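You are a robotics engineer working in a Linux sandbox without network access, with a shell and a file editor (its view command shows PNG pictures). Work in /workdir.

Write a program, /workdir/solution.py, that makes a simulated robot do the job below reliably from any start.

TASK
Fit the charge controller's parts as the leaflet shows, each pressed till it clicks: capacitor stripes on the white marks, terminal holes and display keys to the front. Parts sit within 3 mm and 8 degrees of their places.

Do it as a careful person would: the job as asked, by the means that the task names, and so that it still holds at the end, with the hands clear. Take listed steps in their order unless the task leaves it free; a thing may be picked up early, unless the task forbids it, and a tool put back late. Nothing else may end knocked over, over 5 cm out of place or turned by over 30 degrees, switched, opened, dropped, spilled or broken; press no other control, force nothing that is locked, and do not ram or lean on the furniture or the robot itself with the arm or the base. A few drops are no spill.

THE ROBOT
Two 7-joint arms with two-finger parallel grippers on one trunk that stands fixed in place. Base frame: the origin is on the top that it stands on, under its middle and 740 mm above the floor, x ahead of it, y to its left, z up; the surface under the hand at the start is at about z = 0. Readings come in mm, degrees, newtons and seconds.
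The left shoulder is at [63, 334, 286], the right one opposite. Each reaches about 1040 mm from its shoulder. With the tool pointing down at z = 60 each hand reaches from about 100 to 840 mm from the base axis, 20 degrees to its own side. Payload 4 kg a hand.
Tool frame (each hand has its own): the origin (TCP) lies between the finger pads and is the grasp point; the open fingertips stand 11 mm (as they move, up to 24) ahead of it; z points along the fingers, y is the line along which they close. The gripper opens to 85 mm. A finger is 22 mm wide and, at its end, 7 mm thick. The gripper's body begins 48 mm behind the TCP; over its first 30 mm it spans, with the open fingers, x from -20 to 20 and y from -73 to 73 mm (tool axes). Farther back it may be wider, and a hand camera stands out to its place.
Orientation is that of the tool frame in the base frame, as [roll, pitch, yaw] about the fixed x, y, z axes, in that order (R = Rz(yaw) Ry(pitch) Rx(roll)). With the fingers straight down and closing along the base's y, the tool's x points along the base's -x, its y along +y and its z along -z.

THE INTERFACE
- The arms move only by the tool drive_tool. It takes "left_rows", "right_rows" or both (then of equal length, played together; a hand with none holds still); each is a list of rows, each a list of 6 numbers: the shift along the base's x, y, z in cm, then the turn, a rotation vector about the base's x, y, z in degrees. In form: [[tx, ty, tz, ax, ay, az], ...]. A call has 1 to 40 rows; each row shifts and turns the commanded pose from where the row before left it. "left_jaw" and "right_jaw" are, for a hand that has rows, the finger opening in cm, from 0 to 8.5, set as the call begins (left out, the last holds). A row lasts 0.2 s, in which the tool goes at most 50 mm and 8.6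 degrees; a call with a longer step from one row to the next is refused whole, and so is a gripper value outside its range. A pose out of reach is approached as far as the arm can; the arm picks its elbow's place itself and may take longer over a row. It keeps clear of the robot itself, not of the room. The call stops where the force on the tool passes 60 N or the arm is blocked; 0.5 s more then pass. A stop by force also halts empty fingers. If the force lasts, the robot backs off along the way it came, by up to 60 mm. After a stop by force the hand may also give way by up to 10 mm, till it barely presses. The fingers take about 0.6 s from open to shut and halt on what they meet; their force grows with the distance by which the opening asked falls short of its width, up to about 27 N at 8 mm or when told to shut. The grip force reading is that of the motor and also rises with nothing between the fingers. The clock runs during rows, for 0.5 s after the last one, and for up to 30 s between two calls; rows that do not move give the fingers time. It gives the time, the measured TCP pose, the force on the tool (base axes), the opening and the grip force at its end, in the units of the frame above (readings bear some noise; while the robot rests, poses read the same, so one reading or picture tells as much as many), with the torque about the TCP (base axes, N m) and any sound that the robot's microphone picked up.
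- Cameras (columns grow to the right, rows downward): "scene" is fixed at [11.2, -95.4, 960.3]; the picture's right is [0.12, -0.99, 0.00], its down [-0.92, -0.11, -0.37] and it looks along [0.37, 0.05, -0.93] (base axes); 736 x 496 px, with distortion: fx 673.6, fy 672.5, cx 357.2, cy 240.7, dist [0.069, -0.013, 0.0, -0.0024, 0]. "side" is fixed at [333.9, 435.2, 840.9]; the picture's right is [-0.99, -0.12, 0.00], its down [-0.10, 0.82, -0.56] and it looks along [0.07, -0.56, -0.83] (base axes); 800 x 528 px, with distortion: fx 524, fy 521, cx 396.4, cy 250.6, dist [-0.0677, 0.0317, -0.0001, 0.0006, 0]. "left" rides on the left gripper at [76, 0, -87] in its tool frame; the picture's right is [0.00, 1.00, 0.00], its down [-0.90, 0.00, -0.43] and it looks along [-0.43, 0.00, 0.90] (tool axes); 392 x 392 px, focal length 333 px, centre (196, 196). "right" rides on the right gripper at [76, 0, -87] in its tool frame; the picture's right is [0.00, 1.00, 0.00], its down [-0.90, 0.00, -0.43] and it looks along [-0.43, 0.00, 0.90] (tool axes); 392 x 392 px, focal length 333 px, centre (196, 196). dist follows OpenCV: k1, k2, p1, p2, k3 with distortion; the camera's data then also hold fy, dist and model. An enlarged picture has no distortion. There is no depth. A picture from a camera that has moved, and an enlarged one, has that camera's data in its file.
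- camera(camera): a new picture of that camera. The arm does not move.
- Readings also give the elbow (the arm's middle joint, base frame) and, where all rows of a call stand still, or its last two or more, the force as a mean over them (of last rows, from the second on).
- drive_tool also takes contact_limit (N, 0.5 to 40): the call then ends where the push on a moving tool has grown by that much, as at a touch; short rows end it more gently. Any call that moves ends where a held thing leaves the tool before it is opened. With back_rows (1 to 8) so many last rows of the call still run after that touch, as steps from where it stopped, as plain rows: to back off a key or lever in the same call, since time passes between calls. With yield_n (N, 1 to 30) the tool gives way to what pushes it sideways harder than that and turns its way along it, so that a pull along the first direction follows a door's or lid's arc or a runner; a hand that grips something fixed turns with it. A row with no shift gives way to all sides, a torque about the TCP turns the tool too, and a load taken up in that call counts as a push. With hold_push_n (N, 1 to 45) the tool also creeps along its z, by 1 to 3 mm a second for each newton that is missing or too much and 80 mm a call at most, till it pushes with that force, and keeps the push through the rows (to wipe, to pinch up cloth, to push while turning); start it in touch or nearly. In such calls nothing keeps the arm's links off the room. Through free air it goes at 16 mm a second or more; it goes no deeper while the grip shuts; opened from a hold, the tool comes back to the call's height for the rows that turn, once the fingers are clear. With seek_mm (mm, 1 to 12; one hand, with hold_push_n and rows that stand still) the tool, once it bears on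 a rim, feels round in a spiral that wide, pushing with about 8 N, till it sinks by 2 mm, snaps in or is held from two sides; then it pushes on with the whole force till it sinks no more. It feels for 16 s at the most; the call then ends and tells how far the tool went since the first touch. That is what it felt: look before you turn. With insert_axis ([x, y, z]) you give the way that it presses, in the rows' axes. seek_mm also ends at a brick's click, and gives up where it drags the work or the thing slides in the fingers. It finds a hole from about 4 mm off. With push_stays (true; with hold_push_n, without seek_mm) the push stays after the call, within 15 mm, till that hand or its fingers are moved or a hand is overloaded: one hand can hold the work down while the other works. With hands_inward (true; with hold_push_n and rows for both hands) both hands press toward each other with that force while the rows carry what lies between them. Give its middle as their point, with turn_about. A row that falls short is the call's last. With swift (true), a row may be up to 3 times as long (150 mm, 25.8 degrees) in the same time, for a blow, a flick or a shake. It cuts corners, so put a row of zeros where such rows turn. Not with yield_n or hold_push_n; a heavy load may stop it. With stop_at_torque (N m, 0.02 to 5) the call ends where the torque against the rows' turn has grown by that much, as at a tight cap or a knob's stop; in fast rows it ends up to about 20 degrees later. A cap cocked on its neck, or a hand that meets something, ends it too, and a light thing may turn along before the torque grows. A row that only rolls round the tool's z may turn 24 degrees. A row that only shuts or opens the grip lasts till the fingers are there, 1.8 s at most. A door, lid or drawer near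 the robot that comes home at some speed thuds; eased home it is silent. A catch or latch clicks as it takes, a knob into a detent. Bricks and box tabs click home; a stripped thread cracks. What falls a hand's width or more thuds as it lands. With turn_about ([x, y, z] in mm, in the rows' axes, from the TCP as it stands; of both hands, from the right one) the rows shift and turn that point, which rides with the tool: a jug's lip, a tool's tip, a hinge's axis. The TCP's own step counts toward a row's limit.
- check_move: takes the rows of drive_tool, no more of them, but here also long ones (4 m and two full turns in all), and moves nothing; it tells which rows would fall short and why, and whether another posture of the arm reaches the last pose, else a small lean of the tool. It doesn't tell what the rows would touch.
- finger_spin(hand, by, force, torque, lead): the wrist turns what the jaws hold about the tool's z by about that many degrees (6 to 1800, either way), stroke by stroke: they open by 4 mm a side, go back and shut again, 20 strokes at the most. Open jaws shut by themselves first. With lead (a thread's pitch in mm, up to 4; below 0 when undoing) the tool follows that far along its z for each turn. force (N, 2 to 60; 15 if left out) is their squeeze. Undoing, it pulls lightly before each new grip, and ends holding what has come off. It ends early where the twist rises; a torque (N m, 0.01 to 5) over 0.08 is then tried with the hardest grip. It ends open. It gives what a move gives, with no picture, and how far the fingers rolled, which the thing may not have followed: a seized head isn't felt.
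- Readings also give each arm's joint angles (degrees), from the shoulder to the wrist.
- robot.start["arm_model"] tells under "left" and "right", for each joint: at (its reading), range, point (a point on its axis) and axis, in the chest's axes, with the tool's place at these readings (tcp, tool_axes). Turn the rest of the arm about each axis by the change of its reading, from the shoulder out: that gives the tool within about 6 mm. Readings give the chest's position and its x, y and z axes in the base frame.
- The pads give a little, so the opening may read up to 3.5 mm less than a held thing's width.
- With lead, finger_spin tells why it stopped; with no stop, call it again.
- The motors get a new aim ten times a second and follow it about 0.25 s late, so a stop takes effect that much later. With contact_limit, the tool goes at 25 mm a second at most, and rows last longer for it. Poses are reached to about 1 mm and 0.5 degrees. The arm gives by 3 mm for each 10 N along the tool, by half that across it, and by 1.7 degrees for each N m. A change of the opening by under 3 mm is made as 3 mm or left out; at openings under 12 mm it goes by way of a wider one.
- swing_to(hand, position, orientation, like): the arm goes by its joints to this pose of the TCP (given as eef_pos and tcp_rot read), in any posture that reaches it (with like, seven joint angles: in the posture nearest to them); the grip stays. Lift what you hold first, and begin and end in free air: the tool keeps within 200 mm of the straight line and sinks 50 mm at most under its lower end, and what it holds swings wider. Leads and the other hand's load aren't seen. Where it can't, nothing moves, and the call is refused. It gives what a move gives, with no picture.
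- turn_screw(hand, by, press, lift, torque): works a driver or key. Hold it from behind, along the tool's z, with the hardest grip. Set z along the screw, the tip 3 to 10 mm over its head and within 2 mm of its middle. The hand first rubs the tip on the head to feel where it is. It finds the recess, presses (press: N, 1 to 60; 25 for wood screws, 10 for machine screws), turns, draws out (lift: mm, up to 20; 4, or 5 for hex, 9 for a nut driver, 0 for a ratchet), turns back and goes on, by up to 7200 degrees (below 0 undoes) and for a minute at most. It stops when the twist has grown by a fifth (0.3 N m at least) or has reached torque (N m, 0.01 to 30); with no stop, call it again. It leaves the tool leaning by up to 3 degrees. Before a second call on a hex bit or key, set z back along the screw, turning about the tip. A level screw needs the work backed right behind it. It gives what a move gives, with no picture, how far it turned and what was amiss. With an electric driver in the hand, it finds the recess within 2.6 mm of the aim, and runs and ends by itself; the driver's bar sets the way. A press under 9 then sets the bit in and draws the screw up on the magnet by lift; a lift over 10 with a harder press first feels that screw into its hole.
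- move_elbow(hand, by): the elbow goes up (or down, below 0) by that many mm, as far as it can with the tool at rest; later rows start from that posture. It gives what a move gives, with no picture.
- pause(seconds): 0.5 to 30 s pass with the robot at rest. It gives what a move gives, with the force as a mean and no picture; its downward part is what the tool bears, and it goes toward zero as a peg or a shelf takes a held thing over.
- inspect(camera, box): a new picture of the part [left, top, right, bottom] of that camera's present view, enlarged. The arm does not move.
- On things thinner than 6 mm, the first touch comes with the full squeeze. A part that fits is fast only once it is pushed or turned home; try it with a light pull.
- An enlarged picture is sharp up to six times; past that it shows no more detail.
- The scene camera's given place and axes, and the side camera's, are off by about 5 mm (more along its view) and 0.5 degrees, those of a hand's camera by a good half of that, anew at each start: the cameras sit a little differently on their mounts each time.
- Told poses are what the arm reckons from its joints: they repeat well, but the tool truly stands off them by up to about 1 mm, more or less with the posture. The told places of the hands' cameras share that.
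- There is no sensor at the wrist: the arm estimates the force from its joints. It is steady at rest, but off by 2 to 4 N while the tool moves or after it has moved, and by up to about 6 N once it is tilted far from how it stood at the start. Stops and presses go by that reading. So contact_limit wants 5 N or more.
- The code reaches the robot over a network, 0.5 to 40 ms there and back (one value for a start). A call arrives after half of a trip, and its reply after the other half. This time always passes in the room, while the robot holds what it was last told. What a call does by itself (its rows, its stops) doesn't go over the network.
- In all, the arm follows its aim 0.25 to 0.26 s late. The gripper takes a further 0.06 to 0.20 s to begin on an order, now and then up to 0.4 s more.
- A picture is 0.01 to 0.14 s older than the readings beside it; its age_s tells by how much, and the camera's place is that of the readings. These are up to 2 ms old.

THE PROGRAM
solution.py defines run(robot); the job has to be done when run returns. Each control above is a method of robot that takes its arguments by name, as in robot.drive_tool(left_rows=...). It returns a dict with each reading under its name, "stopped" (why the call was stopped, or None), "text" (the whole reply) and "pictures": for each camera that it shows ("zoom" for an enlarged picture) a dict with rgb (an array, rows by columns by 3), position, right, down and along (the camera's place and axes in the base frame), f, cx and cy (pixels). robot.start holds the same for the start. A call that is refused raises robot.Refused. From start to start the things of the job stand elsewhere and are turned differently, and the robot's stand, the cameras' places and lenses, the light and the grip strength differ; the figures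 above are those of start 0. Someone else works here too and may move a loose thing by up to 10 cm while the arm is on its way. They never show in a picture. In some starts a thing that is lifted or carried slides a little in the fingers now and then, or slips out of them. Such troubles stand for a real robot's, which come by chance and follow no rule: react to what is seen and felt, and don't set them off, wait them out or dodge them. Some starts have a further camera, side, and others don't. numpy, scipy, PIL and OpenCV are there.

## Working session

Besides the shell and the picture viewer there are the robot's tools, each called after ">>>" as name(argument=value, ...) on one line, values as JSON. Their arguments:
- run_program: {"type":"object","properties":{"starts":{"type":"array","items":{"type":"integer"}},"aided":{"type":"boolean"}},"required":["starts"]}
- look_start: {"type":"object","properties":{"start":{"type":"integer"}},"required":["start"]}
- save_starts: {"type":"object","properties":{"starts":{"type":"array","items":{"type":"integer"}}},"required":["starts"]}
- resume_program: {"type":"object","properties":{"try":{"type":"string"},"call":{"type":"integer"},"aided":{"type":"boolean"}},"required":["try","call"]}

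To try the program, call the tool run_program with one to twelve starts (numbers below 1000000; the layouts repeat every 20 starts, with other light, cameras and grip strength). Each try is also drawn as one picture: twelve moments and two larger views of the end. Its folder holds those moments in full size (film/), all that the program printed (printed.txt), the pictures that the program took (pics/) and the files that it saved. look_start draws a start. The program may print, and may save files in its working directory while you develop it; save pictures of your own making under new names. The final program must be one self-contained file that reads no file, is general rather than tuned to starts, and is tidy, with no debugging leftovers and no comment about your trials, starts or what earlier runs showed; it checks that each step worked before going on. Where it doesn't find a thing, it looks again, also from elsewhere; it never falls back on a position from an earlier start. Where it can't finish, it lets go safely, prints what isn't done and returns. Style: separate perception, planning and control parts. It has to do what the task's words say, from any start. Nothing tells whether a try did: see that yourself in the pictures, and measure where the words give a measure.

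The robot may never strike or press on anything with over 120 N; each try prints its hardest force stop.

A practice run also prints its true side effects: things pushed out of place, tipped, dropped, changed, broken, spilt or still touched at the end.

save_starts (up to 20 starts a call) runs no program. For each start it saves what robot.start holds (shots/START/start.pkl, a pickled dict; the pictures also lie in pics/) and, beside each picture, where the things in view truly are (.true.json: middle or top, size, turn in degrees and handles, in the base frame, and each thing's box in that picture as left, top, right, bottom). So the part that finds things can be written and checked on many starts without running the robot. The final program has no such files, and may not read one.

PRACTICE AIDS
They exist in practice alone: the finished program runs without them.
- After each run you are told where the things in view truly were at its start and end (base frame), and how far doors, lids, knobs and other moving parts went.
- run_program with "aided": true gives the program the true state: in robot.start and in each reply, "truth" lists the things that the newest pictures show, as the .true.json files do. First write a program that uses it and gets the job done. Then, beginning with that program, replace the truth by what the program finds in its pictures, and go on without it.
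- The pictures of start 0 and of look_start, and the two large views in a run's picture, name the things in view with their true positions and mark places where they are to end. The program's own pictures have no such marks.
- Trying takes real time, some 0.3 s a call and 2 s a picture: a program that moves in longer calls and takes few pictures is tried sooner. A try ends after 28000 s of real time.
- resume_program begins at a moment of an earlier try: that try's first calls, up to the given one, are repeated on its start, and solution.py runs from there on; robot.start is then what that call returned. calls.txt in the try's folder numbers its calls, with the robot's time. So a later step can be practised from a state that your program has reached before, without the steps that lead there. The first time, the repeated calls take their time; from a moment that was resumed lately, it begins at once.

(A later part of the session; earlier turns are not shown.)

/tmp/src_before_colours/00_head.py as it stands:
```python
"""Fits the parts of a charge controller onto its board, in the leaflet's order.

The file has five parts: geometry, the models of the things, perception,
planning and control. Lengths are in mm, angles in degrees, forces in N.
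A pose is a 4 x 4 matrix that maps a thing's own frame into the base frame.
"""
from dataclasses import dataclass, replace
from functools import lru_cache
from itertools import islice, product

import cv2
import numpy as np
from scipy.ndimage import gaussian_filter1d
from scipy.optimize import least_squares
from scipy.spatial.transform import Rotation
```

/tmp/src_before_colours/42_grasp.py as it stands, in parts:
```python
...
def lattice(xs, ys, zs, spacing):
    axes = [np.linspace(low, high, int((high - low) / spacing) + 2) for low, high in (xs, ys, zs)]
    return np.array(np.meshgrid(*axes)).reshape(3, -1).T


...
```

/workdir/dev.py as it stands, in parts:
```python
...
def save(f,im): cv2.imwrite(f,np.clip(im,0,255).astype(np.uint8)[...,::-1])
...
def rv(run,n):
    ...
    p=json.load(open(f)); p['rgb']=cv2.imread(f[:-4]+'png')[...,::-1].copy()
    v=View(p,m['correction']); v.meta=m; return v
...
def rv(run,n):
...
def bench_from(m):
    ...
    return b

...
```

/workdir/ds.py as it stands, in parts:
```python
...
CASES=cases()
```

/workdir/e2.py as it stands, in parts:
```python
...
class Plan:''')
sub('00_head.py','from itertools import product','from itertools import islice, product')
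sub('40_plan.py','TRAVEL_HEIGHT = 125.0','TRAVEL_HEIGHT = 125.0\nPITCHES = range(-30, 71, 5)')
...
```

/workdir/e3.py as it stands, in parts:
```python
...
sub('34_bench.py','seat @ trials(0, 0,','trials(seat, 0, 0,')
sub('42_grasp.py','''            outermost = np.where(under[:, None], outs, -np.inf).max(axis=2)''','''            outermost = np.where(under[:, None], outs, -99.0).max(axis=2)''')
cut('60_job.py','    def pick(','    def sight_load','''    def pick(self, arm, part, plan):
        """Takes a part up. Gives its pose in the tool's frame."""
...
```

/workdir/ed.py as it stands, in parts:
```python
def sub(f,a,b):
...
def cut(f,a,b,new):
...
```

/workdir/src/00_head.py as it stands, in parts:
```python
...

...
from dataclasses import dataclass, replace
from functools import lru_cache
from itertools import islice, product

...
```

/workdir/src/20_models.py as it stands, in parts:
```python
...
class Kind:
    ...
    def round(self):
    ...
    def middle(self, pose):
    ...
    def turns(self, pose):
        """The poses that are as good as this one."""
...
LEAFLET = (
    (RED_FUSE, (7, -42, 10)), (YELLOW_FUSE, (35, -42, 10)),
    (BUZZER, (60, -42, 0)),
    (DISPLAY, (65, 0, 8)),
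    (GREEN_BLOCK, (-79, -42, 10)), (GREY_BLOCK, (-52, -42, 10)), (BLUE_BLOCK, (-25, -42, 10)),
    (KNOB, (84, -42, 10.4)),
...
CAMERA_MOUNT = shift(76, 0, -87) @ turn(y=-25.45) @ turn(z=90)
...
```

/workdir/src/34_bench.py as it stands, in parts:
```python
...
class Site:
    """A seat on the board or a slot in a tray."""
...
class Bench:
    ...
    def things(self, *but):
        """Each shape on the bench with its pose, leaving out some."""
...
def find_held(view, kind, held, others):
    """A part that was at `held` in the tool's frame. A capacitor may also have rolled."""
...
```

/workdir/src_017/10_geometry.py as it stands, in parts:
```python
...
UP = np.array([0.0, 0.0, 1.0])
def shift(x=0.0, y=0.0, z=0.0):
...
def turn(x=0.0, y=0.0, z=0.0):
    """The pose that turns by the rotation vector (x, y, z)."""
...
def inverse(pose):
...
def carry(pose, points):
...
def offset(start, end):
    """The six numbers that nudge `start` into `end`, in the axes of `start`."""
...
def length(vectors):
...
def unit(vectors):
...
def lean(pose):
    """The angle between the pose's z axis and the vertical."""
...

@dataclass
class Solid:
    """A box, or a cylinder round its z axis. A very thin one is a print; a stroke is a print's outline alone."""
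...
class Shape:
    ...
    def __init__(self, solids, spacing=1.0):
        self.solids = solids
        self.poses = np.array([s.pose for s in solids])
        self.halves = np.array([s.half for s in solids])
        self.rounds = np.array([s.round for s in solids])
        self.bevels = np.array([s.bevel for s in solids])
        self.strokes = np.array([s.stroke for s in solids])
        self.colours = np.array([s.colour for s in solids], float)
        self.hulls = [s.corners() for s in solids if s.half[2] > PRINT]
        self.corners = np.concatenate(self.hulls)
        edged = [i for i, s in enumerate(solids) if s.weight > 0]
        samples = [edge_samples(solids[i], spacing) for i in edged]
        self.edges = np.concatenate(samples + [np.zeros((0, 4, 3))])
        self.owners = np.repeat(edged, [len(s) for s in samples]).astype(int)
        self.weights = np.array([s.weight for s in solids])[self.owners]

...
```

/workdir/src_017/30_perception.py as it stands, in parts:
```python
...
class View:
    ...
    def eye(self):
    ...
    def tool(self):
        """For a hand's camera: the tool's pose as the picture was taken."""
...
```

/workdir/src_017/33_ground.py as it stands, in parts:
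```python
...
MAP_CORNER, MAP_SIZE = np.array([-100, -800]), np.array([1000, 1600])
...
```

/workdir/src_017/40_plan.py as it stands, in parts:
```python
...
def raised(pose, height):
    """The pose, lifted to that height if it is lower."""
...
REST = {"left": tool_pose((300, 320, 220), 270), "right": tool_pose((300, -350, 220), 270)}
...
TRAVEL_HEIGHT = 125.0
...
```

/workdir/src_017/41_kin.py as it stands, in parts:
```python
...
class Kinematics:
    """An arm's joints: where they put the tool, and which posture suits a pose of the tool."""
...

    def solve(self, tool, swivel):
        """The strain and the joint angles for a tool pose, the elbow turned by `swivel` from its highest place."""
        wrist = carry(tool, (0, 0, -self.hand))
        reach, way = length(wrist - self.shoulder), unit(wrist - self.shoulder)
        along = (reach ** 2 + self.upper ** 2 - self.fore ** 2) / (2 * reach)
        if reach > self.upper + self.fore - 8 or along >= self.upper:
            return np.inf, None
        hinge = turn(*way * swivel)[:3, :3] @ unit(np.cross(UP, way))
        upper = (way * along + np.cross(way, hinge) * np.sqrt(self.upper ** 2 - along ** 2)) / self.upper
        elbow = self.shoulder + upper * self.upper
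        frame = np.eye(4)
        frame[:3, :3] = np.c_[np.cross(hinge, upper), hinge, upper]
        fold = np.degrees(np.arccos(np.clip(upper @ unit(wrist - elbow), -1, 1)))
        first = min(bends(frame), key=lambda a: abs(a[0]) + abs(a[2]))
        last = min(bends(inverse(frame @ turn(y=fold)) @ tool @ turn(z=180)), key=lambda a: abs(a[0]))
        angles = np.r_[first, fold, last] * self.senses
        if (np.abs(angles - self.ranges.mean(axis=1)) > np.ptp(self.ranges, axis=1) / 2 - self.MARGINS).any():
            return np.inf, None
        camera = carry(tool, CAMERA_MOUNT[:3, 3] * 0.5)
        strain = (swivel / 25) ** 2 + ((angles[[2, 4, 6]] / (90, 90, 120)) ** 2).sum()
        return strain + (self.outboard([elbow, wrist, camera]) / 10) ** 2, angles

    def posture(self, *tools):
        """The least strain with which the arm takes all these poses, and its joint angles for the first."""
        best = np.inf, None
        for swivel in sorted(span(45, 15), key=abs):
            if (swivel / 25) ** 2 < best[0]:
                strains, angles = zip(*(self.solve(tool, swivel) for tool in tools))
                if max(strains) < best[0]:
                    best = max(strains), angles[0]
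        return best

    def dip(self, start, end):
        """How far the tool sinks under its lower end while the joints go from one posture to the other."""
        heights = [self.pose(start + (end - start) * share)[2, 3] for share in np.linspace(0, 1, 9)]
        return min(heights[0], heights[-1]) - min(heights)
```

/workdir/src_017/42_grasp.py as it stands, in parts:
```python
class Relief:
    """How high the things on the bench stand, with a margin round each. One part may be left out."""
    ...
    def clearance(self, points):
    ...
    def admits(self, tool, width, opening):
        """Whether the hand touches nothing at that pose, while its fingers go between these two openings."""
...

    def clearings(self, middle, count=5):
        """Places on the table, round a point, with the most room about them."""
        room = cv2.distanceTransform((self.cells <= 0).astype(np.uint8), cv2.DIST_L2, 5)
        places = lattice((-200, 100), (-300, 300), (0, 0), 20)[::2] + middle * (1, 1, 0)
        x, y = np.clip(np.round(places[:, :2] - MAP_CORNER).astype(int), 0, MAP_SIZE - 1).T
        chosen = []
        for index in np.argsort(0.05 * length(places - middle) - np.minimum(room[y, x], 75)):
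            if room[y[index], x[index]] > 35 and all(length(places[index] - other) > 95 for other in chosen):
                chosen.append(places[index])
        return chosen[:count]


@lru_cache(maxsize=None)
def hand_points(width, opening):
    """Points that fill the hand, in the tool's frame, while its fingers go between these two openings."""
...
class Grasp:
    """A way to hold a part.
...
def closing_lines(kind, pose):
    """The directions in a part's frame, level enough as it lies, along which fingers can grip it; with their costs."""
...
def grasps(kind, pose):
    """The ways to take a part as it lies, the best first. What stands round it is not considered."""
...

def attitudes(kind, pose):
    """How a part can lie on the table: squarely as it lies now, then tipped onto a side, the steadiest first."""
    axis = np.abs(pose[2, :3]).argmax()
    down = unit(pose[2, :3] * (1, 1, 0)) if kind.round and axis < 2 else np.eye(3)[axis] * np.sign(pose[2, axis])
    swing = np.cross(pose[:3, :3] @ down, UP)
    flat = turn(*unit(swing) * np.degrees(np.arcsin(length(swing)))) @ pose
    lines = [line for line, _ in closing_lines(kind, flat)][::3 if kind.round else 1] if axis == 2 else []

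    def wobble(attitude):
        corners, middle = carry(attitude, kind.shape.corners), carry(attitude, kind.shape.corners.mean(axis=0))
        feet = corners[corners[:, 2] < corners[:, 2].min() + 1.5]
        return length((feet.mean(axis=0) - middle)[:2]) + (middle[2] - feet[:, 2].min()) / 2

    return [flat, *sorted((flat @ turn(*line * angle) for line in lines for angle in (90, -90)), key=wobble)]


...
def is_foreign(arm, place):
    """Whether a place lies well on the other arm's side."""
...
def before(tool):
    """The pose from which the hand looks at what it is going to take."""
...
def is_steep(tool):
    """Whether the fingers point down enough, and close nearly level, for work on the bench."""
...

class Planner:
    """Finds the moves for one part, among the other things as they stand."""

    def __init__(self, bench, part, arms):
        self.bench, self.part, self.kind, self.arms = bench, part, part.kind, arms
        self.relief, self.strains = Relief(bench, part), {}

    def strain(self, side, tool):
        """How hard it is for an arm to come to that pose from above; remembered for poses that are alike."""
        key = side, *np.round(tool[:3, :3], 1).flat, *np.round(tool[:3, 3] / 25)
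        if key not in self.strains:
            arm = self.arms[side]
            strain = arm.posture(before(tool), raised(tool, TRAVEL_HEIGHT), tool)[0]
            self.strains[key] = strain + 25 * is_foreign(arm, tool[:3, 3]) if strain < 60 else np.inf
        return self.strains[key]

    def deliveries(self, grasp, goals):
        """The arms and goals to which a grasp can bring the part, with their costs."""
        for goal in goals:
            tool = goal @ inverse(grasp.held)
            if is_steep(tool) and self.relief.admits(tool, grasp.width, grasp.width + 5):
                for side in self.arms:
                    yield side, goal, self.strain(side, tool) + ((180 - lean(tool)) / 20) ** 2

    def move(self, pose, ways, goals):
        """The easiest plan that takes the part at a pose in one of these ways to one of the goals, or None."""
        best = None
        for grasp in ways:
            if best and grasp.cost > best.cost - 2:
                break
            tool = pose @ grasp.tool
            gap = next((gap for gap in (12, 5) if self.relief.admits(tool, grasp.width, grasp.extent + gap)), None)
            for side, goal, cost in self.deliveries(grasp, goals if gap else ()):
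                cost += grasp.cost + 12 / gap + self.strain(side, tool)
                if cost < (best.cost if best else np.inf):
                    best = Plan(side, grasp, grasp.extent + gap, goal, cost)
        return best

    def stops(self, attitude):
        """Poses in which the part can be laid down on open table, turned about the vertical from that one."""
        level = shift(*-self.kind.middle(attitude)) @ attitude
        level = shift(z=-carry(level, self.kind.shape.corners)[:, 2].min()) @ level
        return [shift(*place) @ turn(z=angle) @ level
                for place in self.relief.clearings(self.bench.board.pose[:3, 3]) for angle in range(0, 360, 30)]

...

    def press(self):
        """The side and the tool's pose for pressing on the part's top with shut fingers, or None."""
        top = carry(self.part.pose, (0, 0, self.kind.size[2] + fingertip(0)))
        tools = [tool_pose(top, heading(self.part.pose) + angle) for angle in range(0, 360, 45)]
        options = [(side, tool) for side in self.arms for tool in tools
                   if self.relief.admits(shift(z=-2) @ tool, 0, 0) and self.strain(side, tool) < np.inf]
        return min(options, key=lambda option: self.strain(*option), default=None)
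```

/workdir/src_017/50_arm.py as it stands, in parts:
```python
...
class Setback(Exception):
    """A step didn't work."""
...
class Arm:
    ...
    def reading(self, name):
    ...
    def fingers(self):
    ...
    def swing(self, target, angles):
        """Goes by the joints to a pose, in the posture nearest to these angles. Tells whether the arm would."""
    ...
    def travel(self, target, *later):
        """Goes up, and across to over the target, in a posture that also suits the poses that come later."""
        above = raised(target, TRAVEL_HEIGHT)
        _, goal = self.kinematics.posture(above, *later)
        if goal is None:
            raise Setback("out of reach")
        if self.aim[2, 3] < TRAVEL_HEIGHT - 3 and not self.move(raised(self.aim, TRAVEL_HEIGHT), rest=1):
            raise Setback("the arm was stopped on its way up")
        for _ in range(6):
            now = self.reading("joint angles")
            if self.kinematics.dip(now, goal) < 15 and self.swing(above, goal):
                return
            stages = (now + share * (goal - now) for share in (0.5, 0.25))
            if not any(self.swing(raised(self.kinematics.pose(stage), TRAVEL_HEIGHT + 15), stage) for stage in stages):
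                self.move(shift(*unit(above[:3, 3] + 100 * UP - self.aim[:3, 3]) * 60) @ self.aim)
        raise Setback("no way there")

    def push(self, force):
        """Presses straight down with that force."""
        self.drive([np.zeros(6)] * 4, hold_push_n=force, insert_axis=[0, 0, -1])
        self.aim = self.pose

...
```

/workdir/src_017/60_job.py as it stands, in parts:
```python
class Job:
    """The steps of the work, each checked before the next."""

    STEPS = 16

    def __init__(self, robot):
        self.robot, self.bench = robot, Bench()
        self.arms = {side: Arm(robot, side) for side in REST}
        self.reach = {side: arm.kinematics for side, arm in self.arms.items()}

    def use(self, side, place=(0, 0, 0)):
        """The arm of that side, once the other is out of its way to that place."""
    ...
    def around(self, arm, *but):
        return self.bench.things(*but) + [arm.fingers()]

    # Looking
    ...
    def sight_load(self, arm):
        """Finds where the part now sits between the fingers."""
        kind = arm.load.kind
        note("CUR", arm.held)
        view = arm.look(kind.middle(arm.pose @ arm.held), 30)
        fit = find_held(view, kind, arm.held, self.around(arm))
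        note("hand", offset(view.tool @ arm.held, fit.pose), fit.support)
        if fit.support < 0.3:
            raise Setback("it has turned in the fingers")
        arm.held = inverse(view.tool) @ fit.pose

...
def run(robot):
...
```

```bash
cd /workdir && python3 - <<'E'
from ed import *
sub('10_geometry.py','''        self.corners = np.concatenate(self.hulls)
''','''        self.corners = np.concatenate(self.hulls)
        self.centre = np.average(self.poses[:, :3, 3], axis=0, weights=self.halves.prod(axis=1))
''')
# kinematics
sub('41_kin.py','''    def solve(self, tool, swivel):''','''    def is_cramped(self, elbow, wrist, camera):
        """Whether the arm would come too near the trunk, or reach too far across it."""
        ahead, out = (np.array([elbow, wrist, camera])[:, :2] * (1, np.sign(self.shoulder[1]))).T
        return out[0] < 55 or out[1] < -220 or (ahead[1] < 140 and out[1] < 200) or (ahead[2] < 130 and out[2] < 200)

    def solve(self, tool, swivel):''')
sub('41_kin.py','''        frame = np.eye(4)
''','''        camera = carry(tool, CAMERA_MOUNT[:3, 3] * 0.5)
        if self.is_cramped(elbow, wrist, camera):
            return np.inf, None
        frame = np.eye(4)
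''')
sub('41_kin.py','''        camera = carry(tool, CAMERA_MOUNT[:3, 3] * 0.5)
        strain =''','''        strain =''')
cut('41_kin.py','    def dip(',None,'''    def stages(self, start, end):
        """In how many stages the joints must go from one posture to the other to keep the tool near the straight line."""
        places = np.array([self.pose(start + (end - start) * share)[:3, 3] for share in np.linspace(0, 1, 9)])
        gone = (places - places[0])[:, :2]
        along = np.clip(gone @ gone[-1] / max(gone[-1] @ gone[-1], 1.0), 0, 1)
        aside = length(gone - np.outer(along, gone[-1])).max()
        dip = min(places[0, 2], places[-1, 2]) - places[:, 2].min()
        return int(np.sqrt(max(aside / 35, dip / 15))) + 1

    def waypoints(self, start, end, share):
        """Poses with their joint angles, that share of the way: on the straight line, and where the joints lead."""
        angles = start + (end - start) * share
        swung = raised(self.pose(angles), TRAVEL_HEIGHT + 15)
        place = (self.pose(start) * (1 - share) + self.pose(end) * share)[:3, 3]
        straight = raised(shift(*place - swung[:3, 3]) @ swung, TRAVEL_HEIGHT + 15)
        _, posture = self.posture(straight)
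        if posture is not None and np.abs(posture - angles).max() < 60:
            yield straight, posture
        yield swung, angles

''')
cut('50_arm.py','''        if self.aim[2, 3] < TRAVEL_HEIGHT - 3 and not''','''    def push(''','''        if self.aim[2, 3] < TRAVEL_HEIGHT - 3:
            self.move(raised(self.aim, TRAVEL_HEIGHT), rest=1)
            if self.pose[2, 3] < TRAVEL_HEIGHT - 15:
                raise Setback("the arm was stopped on its way up")
        for _ in range(10):
            now = self.reading("joint angles")
            stages = self.kinematics.stages(now, goal)
            if stages == 1 and self.swing(above, goal):
                return
            if not any(self.swing(*point) for point in self.kinematics.waypoints(now, goal, 1 / max(stages, 2))):
                self.move(shift(*unit(above[:3, 3] + 100 * UP - self.aim[:3, 3]) * 60) @ self.aim)
        raise Setback("no way there")

''')
# planner
cut('42_grasp.py','def attitudes(','@dataclass\nclass Plan','''def grounded(kind, pose):
    """The pose in which a part, turned like that, stands on the table at the origin."""
    level = shift(*-kind.middle(pose)) @ pose
    return shift(z=-carry(level, kind.shape.corners)[:, 2].min()) @ level


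def toppled(kind, pose):
    """How a part comes to rest when it is let go like that."""
    for step in np.geomspace(3, 0.1, 150):
        corners = (kind.shape.corners - kind.shape.centre) @ pose[:3, :3].T
        pose = turn(*unit(np.cross(corners[corners[:, 2].argmin()], UP)) * step) @ pose
    return grounded(kind, pose)


def attitudes(kind, pose):
    """The ways to let a part go, as it lies or tipped, each with how it comes to rest. The gentlest are first."""
    lines = [unit(pose[:3, :3] @ line * (1, 1, 0)) for line, _ in closing_lines(kind, pose)[::3 if kind.round else 1]]
    tipped = [turn(*line * angle) @ pose for line in lines for angle in (90, -90, 75, -75, 60, -60)]
    pairs = [(grounded(kind, each), toppled(kind, each)) for each in (toppled(kind, pose), pose, *tipped)]
    return sorted(pairs, key=lambda pair: round(carry(pair[0] - pair[1], kind.shape.centre)[2]))


''')
cut('42_grasp.py','class Planner:','    def deliveries','''class Planner:
    """Finds the moves for one part, among the other things as they stand."""

    EASY, HARD = 12.0, 60.0

    def __init__(self, bench, part, arms):
        self.bench, self.part, self.kind, self.arms = bench, part, part.kind, arms
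        self.relief, self.strains, self.limit = Relief(bench, part), {}, self.HARD

    def strain(self, side, tool):
        """How hard it is for an arm to come to that pose from above; remembered for poses that are alike."""
        key = side, *np.round(tool[:3, :3], 1).flat, *np.round(tool[:3, 3] / 25)
        if key not in self.strains:
            arm = self.arms[side]
            strain = arm.posture(before(tool), raised(tool, TRAVEL_HEIGHT), tool)[0]
            self.strains[key] = strain + 25 * is_foreign(arm, tool[:3, 3])
        return self.strains[key] if self.strains[key] < self.limit else np.inf

''')
cut('42_grasp.py','    def stops(','    def press(','''    @cached_property
    def spots(self):
        """Places on open table, each in all headings."""
        return [shift(*place) @ turn(z=angle)
                for place in self.relief.clearings(self.bench.board.pose[:3, 3]) for angle in range(0, 360, 30)]

    def lay_down(self, ways, attitude, spots):
        """The easiest plan that lets the part go in that attitude at one of the spots, or None."""
        ways = [way for way in ways if is_steep(attitude @ inverse(way.held))]
        return self.move(self.part.pose, ways, [spot @ attitude for spot in spots])

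    def prepare(self, ways, homes):
        """A plan that lays the part down so that the next move can take it to one of `homes`, or None."""
        hopeless = []
        for release, rest in attitudes(self.kind, self.part.pose):
            if any(rest[2, :3] @ other[2, :3] > 0.99 for other in hopeless):
                continue
            onward = (way for way in grasps(self.kind, rest)
                      if way.true and any(cost < np.inf for _, _, cost in self.deliveries(way, homes)))
            onward = list(islice(onward, 60))[::4]
            spots = [spot for spot in self.spots if self.move(spot @ rest, onward, homes)]
            plan = self.lay_down(ways, release, spots) if spots else hopeless.append(rest)
            if plan:
                return plan
        return None

    def turn_over(self, ways):
        """A plan that lays the part down elsewhere, as nearly upright as it will lie, or None."""
        spots = [spot for spot in self.spots if length((spot - self.part.pose)[:3, 3]) > 50]
        pairs = sorted(attitudes(self.kind, self.part.pose), key=lambda pair: lean(pair[1]) // 40)
        return next(filter(None, (self.lay_down(ways, release, spots) for release, _ in pairs)), None)

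    def next_move(self):
        """The next move on the part's way to its seat, or None; and the fixture in which it ends, or None.

        A part that lies badly goes by way of its slot, or is first laid down
        elsewhere. Two easy moves are better than a hard one.
        """
        pose, seat, slot = self.part.pose, self.part.seat, self.part.slot
        seats, slots = self.kind.turns(seat.pose), [slot.pose, slot.pose @ turn(z=180)]
        ways = [way for way in grasps(self.kind, pose)
                if all(length(offset(way.held, miss) / (2, 2, 2, 12, 12, 12)) > 1 for miss in self.part.misses)]
        routes = (([way for way in ways if way.firm], seats, seat.fixture),
                  ([way for way in ways if way.true and not self.part.site], slots, slot.fixture),
                  ([way for way in ways if way.true], seats, seat.fixture))
        for self.limit in (self.HARD,) if self.part.site else (self.EASY, self.HARD):
            for choice, goals, fixture in routes:
                plan = self.move(pose, choice, goals)
                if plan:
                    return plan, fixture
            plan = self.prepare(ways, seats + slots)
            if plan:
                return plan, None
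        return self.turn_over(ways), None

    def riddance(self, side, tool, held, width):
        """A pose in which an arm can lay down the part that it holds so: on open table, or else where it is."""
        grasp, pose = Grasp(inverse(held), held, width, width, False, False, 0.0), tool @ held
        for release, _ in attitudes(self.kind, pose):
            options = [(cost, goal) for arm, goal, cost in self.deliveries(grasp, [spot @ release for spot in self.spots])
                       if arm == side and cost < 2 * self.EASY]
            if options:
                return min(options, key=lambda option: option[0])[1]
        return shift(z=-self.relief.clearance(carry(pose, self.kind.shape.corners))) @ pose

''')
sub('00_head.py','from functools import lru_cache','from functools import cached_property, lru_cache')
sub('60_job.py','''        return self.bench.things(*but) + [arm.fingers()]
''','''        """What an arm's camera may have in view, leaving out some things."""
        load = [(arm.load.kind.shape, arm.pose @ arm.held)] if arm.load and arm.load not in but else []
        return self.bench.things(*but) + [arm.fingers()] + load
''')
sub('60_job.py','find_held(view, kind, arm.held, self.around(arm))','find_held(view, kind, arm.held, self.around(arm, arm.load))')
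sub('60_job.py','STEPS = 16','STEPS = 30')
E
cat u2.py | head -20; cat > x4.py <<'E'
from dev import *
import time
from multiprocessing import Pool
from ds import CASES
POSES=load('poses016.pkl')
def world(i):
    d=CASES[i]; v=rv(d['run'],d['close'][0]); b=bench_from(v.meta); s=load(f"shots/{int(d['run'][-2:])%20}/start.pkl")
    K={k:Kinematics(s['arm_model'][k],np.array(s['chest position'])) for k in REST}
    part=b.parts[d['part']]; part.site,part.loose=None,POSES[i]
    b.parts=[next(p for p in b.parts if p.kind is k and tuple(p.seat.place[:3,3])==pl) for k,pl in LEAFLET]
    for p in b.parts:
        if p is part: return b,K,part
        p.site=p.seat
def pitch(t): return np.degrees(np.arctan2(t[2,0],-t[2,2]))
def chain(b,K,part):
    out=f"{part.kind.name[:6]} t{lean(part.pose):.0f} z{part.kind.middle(part.pose)[2]:.0f}:"; t=time.time()
    for step in range(7):
        P=Planner(b,part,K); plan,fx=P.next_move()
        if plan is None: out+=' NONE'; break
        s=max(P.strain(plan.side,part.pose@plan.grasp.tool),P.strain(plan.side,plan.goal@inverse(plan.grasp.held)))
        out+=f" {pitch(part.pose@plan.grasp.tool):.0f}>{pitch(plan.goal@inverse(plan.grasp.held)):.0f}"+('B' if fx is b.board else 'S' if fx else 'T')+('!' if s>12 else '')
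        if fx is b.board: break
        if fx: part.site=Site(fx,inverse(fx.pose)@plan.goal)
        else: part.site,part.loose=None,shift(*part.kind.middle(plan.goal)[:2])@toppled(part.kind,plan.goal)
    else: out+=' LOOP'
    return out+f' {time.time()-t:.0f}s'
def one(i):
    if POSES[i] is None: return None
    return f'{i} '+chain(*world(i))
if __name__=='__main__':
    cv2.setNumThreads(1)
    ids=list(map(int,sys.argv[1:])) or range(96)
    with Pool(2) as P: R=[r for r in P.map(one,ids,1) if r]
    for k,r in enumerate(R): print(f'{r:46}',end='\n' if k%3==2 else '')
E
cat > x5.py <<'E'
from dev import *
from ds import CASES
POSES=load('poses016.pkl'); out=[]
for i,(d,p) in enumerate(zip(CASES,POSES)):
    if p is None: continue
    k=d['kind']; z=carry(p,k.shape.corners)[:,2].min()
    if z<2.5: out.append(f'{k.name[:4]} {lean(p):.0f}>{lean(toppled(k,p)):.0f}')
print(', '.join(sorted(out)))
E
python3 x5.py
```

```text
from ds import *
def setup(d):
    views=[rv(d['run'],n) for n in d['close']]; m=views[0].meta; b=bench_from(m); return views,b
def draw(im,v,kind,pose,k,col=(255,0,255)):
    p,_,idx,_=kind.shape.outline(carry(inverse(pose),v.eye)); w=carry(pose,p); dep=length(w-v.eye)
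    ok=Scene([(kind.shape,pose)]).cast(v.eye,unit(w-v.eye),.5)[0]>dep-.5
    for q in (v.project(w[ok])+.5)*k-.5: cv2.circle(im,tuple(np.round(q*16).astype(int)),14,col,-1,cv2.LINE_AA,4)
    return im
def tile(v,kind,pose,c,text,out=150):
    im=draw(np.clip(255*(v.rgb/255)**.75,0,255).astype(np.uint8).copy(),v,kind,pose,1)
    im=crop(im,v,c,25,1,out); cv2.putText(im,text,(2,12),0,.4,(255,255,255)); return im
def centre(kind,pose): c=kind.shape.corners; return carry(pose,(c.min(0)+c.max(0))/2)
if __name__=='__main__':
    ims=[]; albums={}; rng=np.random.default_rng(0)
    for i in sorted(map(int,sys.argv[1:]),key=lambda i:CASES[i]['kind'].name):
        d=CASES[i]; kind=d['kind']; views,b=setup(d); c=np.array(d['truth']['centre'],float); t=time.time()
        if kind not in albums: albums={kind:Album(kind.shape,200)}
        t1=time.time(); g=albums[kind].guesses(views,c+rng.uniform(-1,1,3)*(4,4,7),Scene(b.things()),4)
        print(i,kind.name[:8],d['truth']['tilt'],f'{t1-t:.1f} {time.time()-t1:.1f}s',' | '.join(f"{s:.0f} {lean(p):.0f} {length(centre(kind,p)-c):.1f}" for p,s in g))
        ims+=[tile(v,kind,g[0][0],c,str(i)) for v in views[:2]]
blue 1>0, blue 1>0, buzz 132>180, buzz 90>90, buzz 90>90, buzz 92>90, buzz 92>90, capa 106>90, capa 11>67, capa 179>180, capa 179>180, capa 89>90, capa 89>90, capa 90>90, capa 90>90, capa 90>90, capa 90>90, capa 90>90, capa 90>90, capa 91>90, capa 91>90, disp 168>180, disp 180>180, disp 19>24, disp 8>24, gree 179>180, gree 89>90, gree 92>90, grey 178>180, grey 89>90, heat 101>90, heat 163>180, heat 166>180, heat 180>180, heat 90>90, heat 90>90, heat 91>90, menu 1>0, menu 1>0, menu 91>90, red  180>180, red  91>90, rela 109>90, rela 147>180, rela 90>90, rela 90>90, ring 89>90, ring 93>97, yell 91>90, yell 91>90
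```

```bash
cd /workdir && time timeout 570 python3 x4.py
```

```text
real	9m30.012s
user	0m0.918s
sys	0m0.059s
```

```bash
cd /workdir && pkill -f x4.py; cat > x6.py <<'E'
from x4 import *
import cProfile,pstats
cv2.setNumThreads(1)
for i in (0,1,2,3,4,5): print(one(i),flush=True)
cProfile.run('print(one(9))','/tmp/p'); pstats.Stats('/tmp/p').sort_stats('cumtime').print_stats(22)
E
OMP_NUM_THREADS=1 OPENBLAS_NUM_THREADS=1 timeout 500 python3 x6.py | cut -c1-130 | grep -v '^$'
```

```text
0 red fu t88 z22: 0>-2T 60>-30B 5s
1 green  t179 z7: -20>70T! -0>-0T 60>-30B 61s
2 blue t t1 z27: 0>-0B 0s
3 ring c t89 z13: 60>-30B 1s
4 heat s t0 z43: 0>-0B 1s
5 heat s t90 z12: -10>-10T -25>65B 11s
9 red fu t87 z14: 15>18T 0>-0T 0>0T -0>0T -0>-0T -0>-0T -0>-0T LOOP 94s
Sat Dec 26 03:44:51 2026    /tmp/p
         72153806 function calls (72153021 primitive calls) in 93.893 seconds
   Ordered by: cumulative time
   List reduced from 291 to 22 due to restriction <22>
   ncalls  tottime  percall  cumtime  percall filename:lineno(function)
        1    0.000    0.000   93.953   93.953 {built-in method builtins.exec}
        1    0.000    0.000   93.952   93.952 <string>:1(<module>)
        1    0.001    0.001   93.952   93.952 /workdir/x4.py:27(one)
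        1    0.006    0.006   93.934   93.934 /workdir/x4.py:15(chain)
        7    0.002    0.000   93.805   13.401 <string>:1578(next_move)
       14    0.178    0.013   83.344    5.953 <string>:1557(prepare)
     6818    0.304    0.000   43.541    0.006 <string>:1532(move)
   389496    1.772    0.000   34.711    0.000 <string>:1524(deliveries)
      119   12.283    0.103   29.731    0.250 <string>:1423(grasps)
   239008    1.349    0.000   26.277    0.000 <string>:1515(strain)
     5944    0.108    0.000   23.445    0.004 <string>:1274(posture)
   121144    0.089    0.000   23.259    0.000 <string>:1279(<genexpr>)
    90858    2.454    0.000   23.170    0.000 <string>:1250(solve)
   193547    0.255    0.000   23.090    0.000 <string>:1325(admits)
   193547    0.877    0.000   18.233    0.000 <string>:1322(clearance)
     2716    0.308    0.000   17.094    0.006 <string>:1563(<genexpr>)
   193547   10.386    0.000   16.865    0.000 <string>:1318(heights)
   219995    0.072    0.000   16.786    0.000 {built-in method builtins.any}
   230104    0.069    0.000   16.715    0.000 <string>:1564(<genexpr>)
46309/45524    0.022    0.000   13.617    0.000 {built-in method builtins.next}
  2024597    7.663    0.000   11.225    0.000 <string>:44(inverse)
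```

```bash
cd /workdir && cat > x6.py <<'E'
from x4 import *
from collections import Counter
for i in (9,0):
    b,K,part=world(i); P=Planner(b,part,K); k=part.kind
    rest=toppled(k,part.pose); print(rest[2,:3])
    W=grasps(k,rest); slot=part.slot.pose
    C=Counter()
    for w in W:
        pk=round(pitch(rest@w.tool)); t=slot@inverse(w.held)
        if not is_steep(t): continue
        C[pk,round(pitch(t)),round(w.width),P.relief.admits(P.spots[0]@rest@w.tool,w.width,w.extent+5),P.relief.admits(t,w.width,w.width+5)]+=1
    print(sorted(C.items()))
E
OMP_NUM_THREADS=1 python3 x6.py
```

```text
[-0. -1. -0.]
[((-30, 60, 19, True, False), 8), ((-25, 65, 19, True, False), 8), ((-20, 70, 19, True, False), 9), ((60, -30, 19, False, False), 8), ((65, -25, 19, False, False), 7), ((65, -25, 19, False, True), 2), ((70, -20, 19, False, False), 7), ((70, -20, 19, False, True), 2)]
[-1. -0. -0.]
[((-30, 60, 5, False, False), 40), ((-30, 60, 5, False, True), 6), ((-30, 60, 5, True, False), 42), ((-30, 60, 5, True, True), 16), ((-25, 65, 5, True, False), 96), ((-25, 65, 5, True, True), 11), ((-20, 70, 5, True, False), 108), ((-20, 70, 5, True, True), 5), ((60, -30, 5, False, False), 52), ((60, -30, 5, False, True), 15), ((60, -30, 5, True, False), 16), ((60, -30, 5, True, True), 5), ((65, -25, 5, False, False), 62), ((65, -25, 5, False, True), 26), ((70, -20, 5, False, False), 62), ((70, -20, 5, False, True), 25)]
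```

```bash
cd /workdir && cat > x6.py <<'E'
from x4 import *
from collections import Counter
for i in (9,):
    b,K,part=world(i); P=Planner(b,part,K); k=part.kind; P.limit=999
    rest=toppled(k,part.pose); slot=part.slot.pose; print(slot[:3,3],b.board.pose[:3,3])
    homes=k.turns(part.seat.pose)+[slot,slot@turn(z=180)]
    W=[w for w in grasps(k,rest) if list(P.deliveries(w,homes))]
    for w in W: print(round(pitch(rest@w.tool)),round(w.cost),[(s[0],round(c,0)) for s,g,c in P.deliveries(w,homes)],end='; ')
    w=W[0]; print()
    for j,s in enumerate(P.spots):
        t=s@rest@w.tool
        if j%12==0: print('\n',s[:2,3],end=' ')
        print('%4.0f/%-4.0f'%(P.strain('left',t),P.strain('right',t)) + ('+' if P.relief.admits(t,w.width,w.extent+5) else ' '),end='')
E
OMP_NUM_THREADS=1 python3 x6.py
```

```text
[ 247.09 -293.86   11.94] [337.41 -57.97  29.13]
65 52 [('l', inf), ('r', inf)]; 65 52 [('l', inf), ('r', inf)]; 65 53 [('l', inf), ('r', inf)]; 70 55 [('l', np.float64(2.0)), ('r', np.float64(2.0))]; 65 55 [('l', inf), ('r', inf)]; 70 55 [('l', np.float64(2.0)), ('r', np.float64(2.0))]; 70 56 [('l', np.float64(2.0)), ('r', np.float64(2.0))]; 70 58 [('l', np.float64(2.0)), ('r', np.float64(2.0))]; 65 60 [('l', inf), ('r', inf), ('l', inf), ('r', inf)]; 70 62 [('l', np.float64(2.0)), ('r', np.float64(2.0)), ('l', inf), ('r', inf), ('l', inf), ('r', np.float64(1.0))]; 65 66 [('l', inf), ('r', inf), ('l', inf), ('r', inf)]; 70 66 [('l', np.float64(2.0)), ('r', np.float64(2.0)), ('l', inf), ('r', inf), ('l', inf), ('r', np.float64(1.0))]; 

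 [193.66 -48.29]  inf/3       2/3       3/inf   inf/inf   inf/inf + inf/inf   inf/inf   inf/inf   inf/inf   inf/inf + inf/inf + inf/inf  
 [ 193.66 -145.07]  inf/11      3/3       2/inf   inf/inf   inf/inf + inf/inf   inf/inf   inf/inf   inf/inf   inf/inf   inf/inf + inf/10  +
 [193.66  48.48]  inf/3       3/2       3/inf   inf/inf   inf/inf   inf/inf   inf/inf   inf/inf   inf/inf   inf/inf + inf/inf + inf/inf  
 [418.66 145.26]  inf/inf   inf/inf   inf/inf    22/inf   525/inf   inf/inf   inf/inf   inf/inf + inf/inf   inf/inf   inf/26    inf/27   
 [ 156.16 -241.84]  inf/5     inf/3      27/3      26/5   + inf/inf + inf/inf   inf/inf   inf/inf   inf/inf   inf/inf   inf/inf   inf/143  
```

```bash
cd /workdir && cat > x6.py <<'E'
from x4 import *
ims=[]
for i in (9,41,73,25):
    b,K,part=world(i); part=b.parts[0] if i==25 else part
    if i==25:
        for p in b.parts: p.site=p.slot
        part.site,part.loose=None,POSES[9]
    P=Planner(b,part,K); k=part.kind; P.limit=60
    rest=toppled(k,part.pose); slot=part.slot.pose
    homes=k.turns(part.seat.pose)+[slot,slot@turn(z=180)]
    W=[w for w in grasps(k,rest) if any(c<60 for _,_,c in P.deliveries(w,homes))]
    print(i,[round(pitch(rest@w.tool)) for w in W])
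    w=min(W,key=lambda w:abs(pitch(rest@w.tool)))
    im=np.dstack([np.clip(P.relief.cells*3+(P.relief.cells>0)*40,0,200)]*3).astype(np.uint8).copy()
    for x in range(100,600,25):
        for y in range(-500,500,25):
            if P.relief.cells[y+790:y+810,x+90:x+110].max()>0: continue
            for a in range(0,360,15):
                t=shift(x,y)@turn(z=a)@rest@w.tool
                if not P.relief.admits(t,w.width,w.extent+5): continue
                for s,c in (('left',(255,60,60)),('right',(60,255,60))):
                    st=P.strain(s,t)
                    if st<60: d=-t[:2,2]*(22 if st<12 else 9); cv2.line(im,(x+100,y+800),(int(x+100+d[0]),int(y+800+d[1])),c,2)
    ims.append(im[1350:250:-1,100:800])
save('pics/a.png',cv2.resize(np.hstack(ims),None,fx=.65,fy=.65,interpolation=cv2.INTER_AREA))
E
OMP_NUM_THREADS=1 python3 x6.py
```

```text
9 [70, 70, 70, 70, 70, 70]
41 [70, 70, 70, 70, 70]
73 [70, 70, 70, 70, 70, 70]
25 [65, 65, 70, 65, 70, 70, 65, 70, 65, 70]
```

View /workdir/pics/a.png

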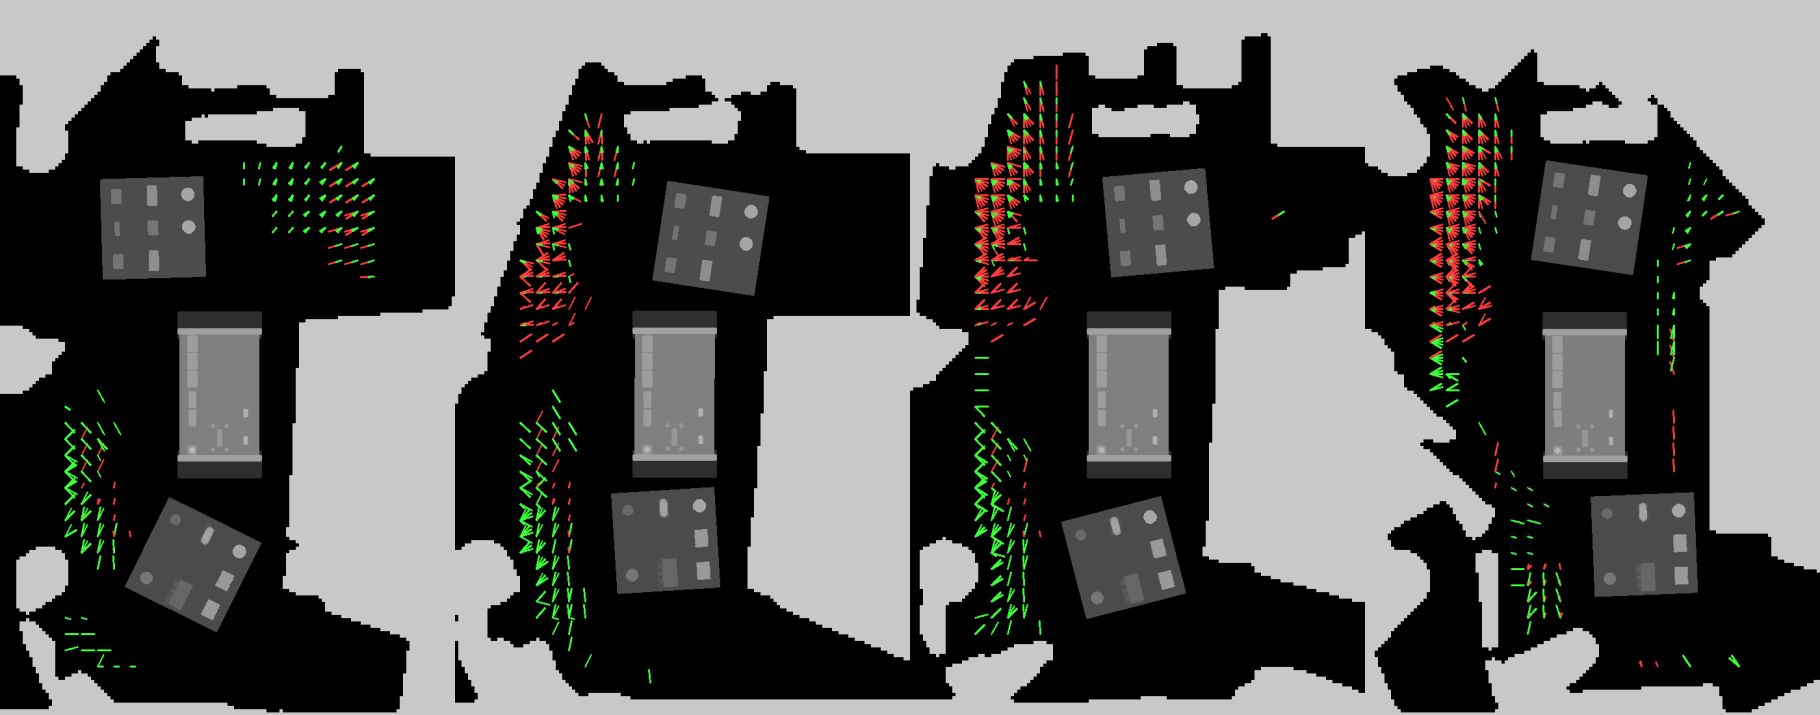

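```bash
cd /workdir && python3 - <<'E'
from ed import *
cut('42_grasp.py','    def clearings(','@lru_cache','''    def clearings(self, middle):
        """Places on open table round a point; those that are near and have most room about them are first."""
        room = cv2.distanceTransform((self.cells <= 0).astype(np.uint8), cv2.DIST_L2, 5)
        places = lattice((-215, 150), (-300, 330), (0, 0), 36)[::2] + middle * (1, 1, 0)
        x, y = np.clip(np.round(places[:, :2] - MAP_CORNER).astype(int), 0, MAP_SIZE - 1).T
        order = np.argsort(0.05 * length(places - middle) - np.minimum(room[y, x], 75))
        return places[order[room[y, x][order] > 33]]


''')
cut('42_grasp.py','    def deliveries(','    def move(','''    def takers(self, pose, grasp):
        """The arms that can take the part at a pose with that grasp."""
        tool = pose @ grasp.tool
        room = self.relief.admits(tool, grasp.width, grasp.extent + 5)
        return {side for side in self.arms if room and self.strain(side, tool) < np.inf}

    def deliveries(self, grasp, goals):
        """The arms and goals to which a grasp can bring the part, with their costs."""
        for goal in goals:
            tool = goal @ inverse(grasp.held)
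            if is_steep(tool) and self.relief.admits(tool, grasp.width, grasp.width + 5):
                for side in self.arms:
                    cost = self.strain(side, tool) + ((180 - lean(tool)) / 20) ** 2
                    if cost < self.limit:
                        yield side, goal, cost

''')
cut('42_grasp.py','    @cached_property\n    def spots','    def next_move','''    @cached_property
    def spots(self):
        """For each place on open table, the poses there in all headings."""
        return [[shift(*place) @ turn(z=angle) for angle in range(0, 360, 15)]
                for place in self.relief.clearings(self.bench.board.pose[:3, 3])]

    def lay_down(self, ways, release, suits):
        """A plan that lets the part go in that attitude, at the best place that has a suitable spot; or None."""
        pose = self.part.pose
        ways = assorted(ways, lambda way: spares_table(release @ inverse(way.held), way.width) and self.takers(pose, way))
        plans = (self.move(pose, ways, [spot @ release for spot in spots if suits(spot)]) for spots in self.spots if ways)
        return next(filter(None, plans), None)

    def leads_on(self, rest, homes):
        """A test of spots: whether the part, resting there even a little askew, can be taken to one of `homes`."""
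        onward = assorted(grasps(self.kind, rest), lambda way: way.true and any(self.deliveries(way, homes)))
        onward = [(way, {side for side, _, _ in self.deliveries(way, homes)}) for way in onward]
        return lambda spot: any(all(sides & self.takers(spot @ turn(z=error) @ rest, way) for error in (-6, 6))
                                for way, sides in onward)

    def prepare(self, ways, homes):
        """A plan that lays the part down so that the next move can take it to one of `homes`, or None."""
        plans = (self.lay_down(ways, release, self.leads_on(rest, homes))
                 for release, rest in attitudes(self.kind, self.part.pose) if lean(rest) < 105)
        return next(filter(None, plans), None)

    def turn_over(self, ways):
        """A plan that lays the part down elsewhere, as nearly upright as it will lie, or None."""
        pose = self.part.pose
        plans = (self.lay_down(ways, release, lambda spot: length((spot - pose)[:3, 3]) > 50)
                 for release, _ in sorted(attitudes(self.kind, pose), key=lambda pair: lean(pair[1]) // 40))
        return next(filter(None, plans), None)

''')
cut('42_grasp.py','        for release, _ in attitudes(self.kind, pose):\n            options','        return shift(z=-self.relief','''        for (release, _), spots in product(attitudes(self.kind, pose), self.spots[:12]):
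            options = [option for option in self.deliveries(grasp, spots @ release) if option[0] == side]
            _, goal, cost = min(options, key=lambda option: option[2], default=(side, None, np.inf))
            if cost < 2 * self.EASY:
                return goal
''')
sub('42_grasp.py','''class Planner:''','''def spares_table(tool, width):
    """Whether the hand can work at that pose over bare table."""
    return is_steep(tool) and carry(tool, hand_points(round(width), round(width + 5)))[:, 2].min() > 0.3


def assorted(ways, serves):
    """Of the grasps that serve, the first for each direction of the hand."""
    chosen = {}
    for way in ways:
        direction = tuple(np.round(way.tool[:3, :3], 1).flat)
        if direction not in chosen and serves(way):
            chosen[direction] = way
    return list(chosen.values())


class Planner:''')
sub('00_head.py','from itertools import islice, product','from itertools import product')
cut('41_kin.py','''            if (swivel / 25) ** 2 < best[0]:''','''        return best''','''            if (swivel / 25) ** 2 < best[0] and self.solve(tools[-1], swivel)[0] < best[0]:
                strains, angles = zip(*(self.solve(tool, swivel) for tool in tools))
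                if max(strains) < best[0]:
                    best = max(strains), angles[0]
''')
E
sed -i 's/with Pool(2) as P: R=\[r for r in P.map(one,ids,1) if r\]/with Pool(2) as P:\n      for k,r in enumerate(filter(None,P.imap(one,ids,1))): print(f"{r:46}",end="\\n" if k%3==2 else "",flush=True)/; /for k,r in enumerate(R)/d' x4.py
export OMP_NUM_THREADS=1 OPENBLAS_NUM_THREADS=1; time timeout 570 python3 x4.py
```

```text
0 red fu t88 z22: 0>-2T 60>-30B 6s            1 green  t179 z7: -30>60T 0>-0T 60>-30B 59s   2 blue t t1 z27: 0>-0B 0s                     
3 ring c t89 z13: 60>-30B 1s                  4 heat s t0 z43: 0>-0B 1s                     5 heat s t90 z12: 10>10T -30>60B 12s          
6 capaci t90 z21: -5>-5T 70>-20S -0>0B 10s    7 capaci t90 z21: 5>5T 65>-25S -0>0B 9s       8 capaci t11 z19: 5>-6S -0>-0B 4s             
9 red fu t87 z14: 15>18T! -5>-5T 70>-20S -15>-15B 8s10 buzzer t92 z5: -20>-18T 65>-25S -5>-5B 4s  11 grey t t178 z6: 55>-20T! -0>0T 60>-30B 41s 
12 blue t t0 z26: -10>-10B 0s                 13 ring c t107 z24: -10>7T -30>60B 6s         14 capaci t179 z15: -25>50T -30>60B 66s       
16 yellow t87 z33: 0>-3T 65>-25S 0>-0B 2s     17 green  t92 z10: 0>2T 60>-30B 6s            18 grey t t90 z22: 0>-0T 60>-30B 7s           
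19 menu k t2 z18: 0>-0B 2s                    20 relay t90 z6: 0>-0T 65>-25B 6s             21 heat s t90 z8: 65>-25B 2s                  
22 heat s t101 z13: -5>6T -30>60B 8s          23 capaci t89 z8: -5>-4T 65>-25S 0>-0B 9s     24 yellow t87 z14: -0>3T 65>-25S -0>-0B 1s    
25 green  t1 z54: 0>0B 0s                     26 blue t t1 z14: 0>-1B 0s                    27 relay t109 z17: 15>-4T -30>60B 7s          
28 relay t147 z17: 40>-20T 0>-0T 65>-25B 41s  29 ring c t89 z24: 0>-1T -30>60B 6s           30 heat s t180 z12: -25>65T -30>60B 19s       
31 capaci t90 z8: 10>10T 70>-20S 0>0B 9s      32 capaci t90 z8: 10>10T 60>-30B 5s           33 buzzer t37 z19: 5>1T 15>-18S 0>0B 4s       
34 displa t180 z3: -0>60T! -15>60T -15>14B 19s35 green  t1 z27: -0>0B 0s                    36 blue t t0 z69: -0>-1B 0s                   
37 relay t90 z18: 0>-0T 70>-20S -0>-0B 7s     38 capaci t90 z9: 0>-0T 60>-30S 0>-0B 10s     39 capaci t90 z21: 0>0T 0>-0T 0>-0T 0>-0T 0>-0T 0>0T 0>0T LOOP 33s
40 capaci t89 z9: -5>-5T 70>-20B 6s           41 red fu t91 z13: -10>-9T 70>-20B 1s         42 yellow t91 z3: 0>1T 65>-25S -0>-0B 2s      
43 buzzer t90 z6: 30>35T 70>-20S -10>-10B 5s  44 displa t23 z21: 10>-13B 0s                 45 grey t t89 z7: -0>-1T 60>-30S -0>-0B 6s    
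46 menu k t1 z18: -0>-0B 2s                   47 relay t91 z37: 0>-1T 65>-25B 6s            48 ring c t89 z24: -0>-1T -25>65B 7s          
49 heat s t0 z24: 0>-0B 1s                    50 heat s t163 z14: -25>50T! -0>-0T 60>-30B 67s51 capaci t179 z15: 55>-5T 65>-25S 0>-0B 92s  
52 capaci t91 z21: -20>-19T 60>-30B 6s        53 red fu t91 z2: NONE 9s                     54 buzzer t132 z7: 5>65T! 35>35T 65>-25S 0>-0B 12s
55 displa t8 z9: -5>3B 0s                     56 grey t t1 z27: -0>-1B 0s                   57 menu k t1 z7: -5>-6B 2s                    
58 relay t90 z38: -15>-15T 65>-25B 7s         59 relay t90 z36: 0>-0T 65>-25B 7s            60 ring c t93 z6: -20>-23T 50>50T 65>-32S 0>-0B 5s
61 heat s t0 z24: 0>0B 1s                     62 heat s t91 z8: -20>-19T 60>-30B 9s         63 capaci t90 z39: -0>-0T 60>-30S -0>-0B 10s  
64 yellow t91 z32: 60>-30T 0>-0B 5s           65 buzzer t90 z6: 5>5T 65>-25S -10>-10B 5s    66 green  t89 z6: -5>-6T 65>-25B 4s           
67 grey t t91 z40: 0>1T 60>-30B 7s            68 menu k t91 z7: -10>-11T 65>-25B 7s         69 relay t90 z18: -10>-10T 70>-20B 6s         
70 heat s t166 z15: -30>60T -30>60B 32s       71 capaci t90 z8: -0>0T 60>-30B 6s            72 capaci t106 z12: 45>29T 60>-30B 6s         
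73 red fu t95 z14: -5>-6T 70>-20S -20>-20B 2s 74 buzzer t179 z34: -10>65T -0>0T 65>-25S -20>-20B 54s75 displa t168 z6: -15>45T -5>55T -10>14B 54s 
76 grey t t1 z27: 0>-1B 0s                    77 blue t t1 z15: 0>0B 0s                     78 menu k t1 z6: -0>-1B 2s                    
79 relay t90 z7: -0>0T 70>-20B 6s             80 ring c t98 z39: -5>-3T -30>60T -5>55T 45>-10S 0>0B 56s81 heat s t1 z24: -0>1B 1s                    
82 heat s t90 z23: -0>0T -30>60B 12s          83 capaci t91 z9: -10>-11T 65>-25S -0>-0B 10s 84 red fu t180 z5: -25>50T 60>-30B 12s        
85 yellow t91 z2: 0>-1T -5>-5T 65>-25S 0>0B 11s86 buzzer t92 z5: -15>-13T 65>-25S -15>-15B 4s87 displa t19 z9: NONE 17s                    
88 green  t1 z54: -0>-1B 0s                   89 blue t t92 z36: -5>-3T 60>-30S -0>0B 5s    90 menu k t1 z18: -15>-15B 3s                 
91 relay t23 z26: 15>-8S 0>0B 2s              92 ring c t66 z41: NONE 19s                   93 capaci t90 z9: -0>-0T 60>-30B 5s           
94 capaci t91 z9: -5>-4T -0>-0T -0>0T 0>-0T 0>0T 0>-0T 0>0T LOOP 31s95 capaci t90 z7: 0>0T 60>-30B 5s             
real	9m10.485s
user	17m53.110s
sys	0m1.034s
```

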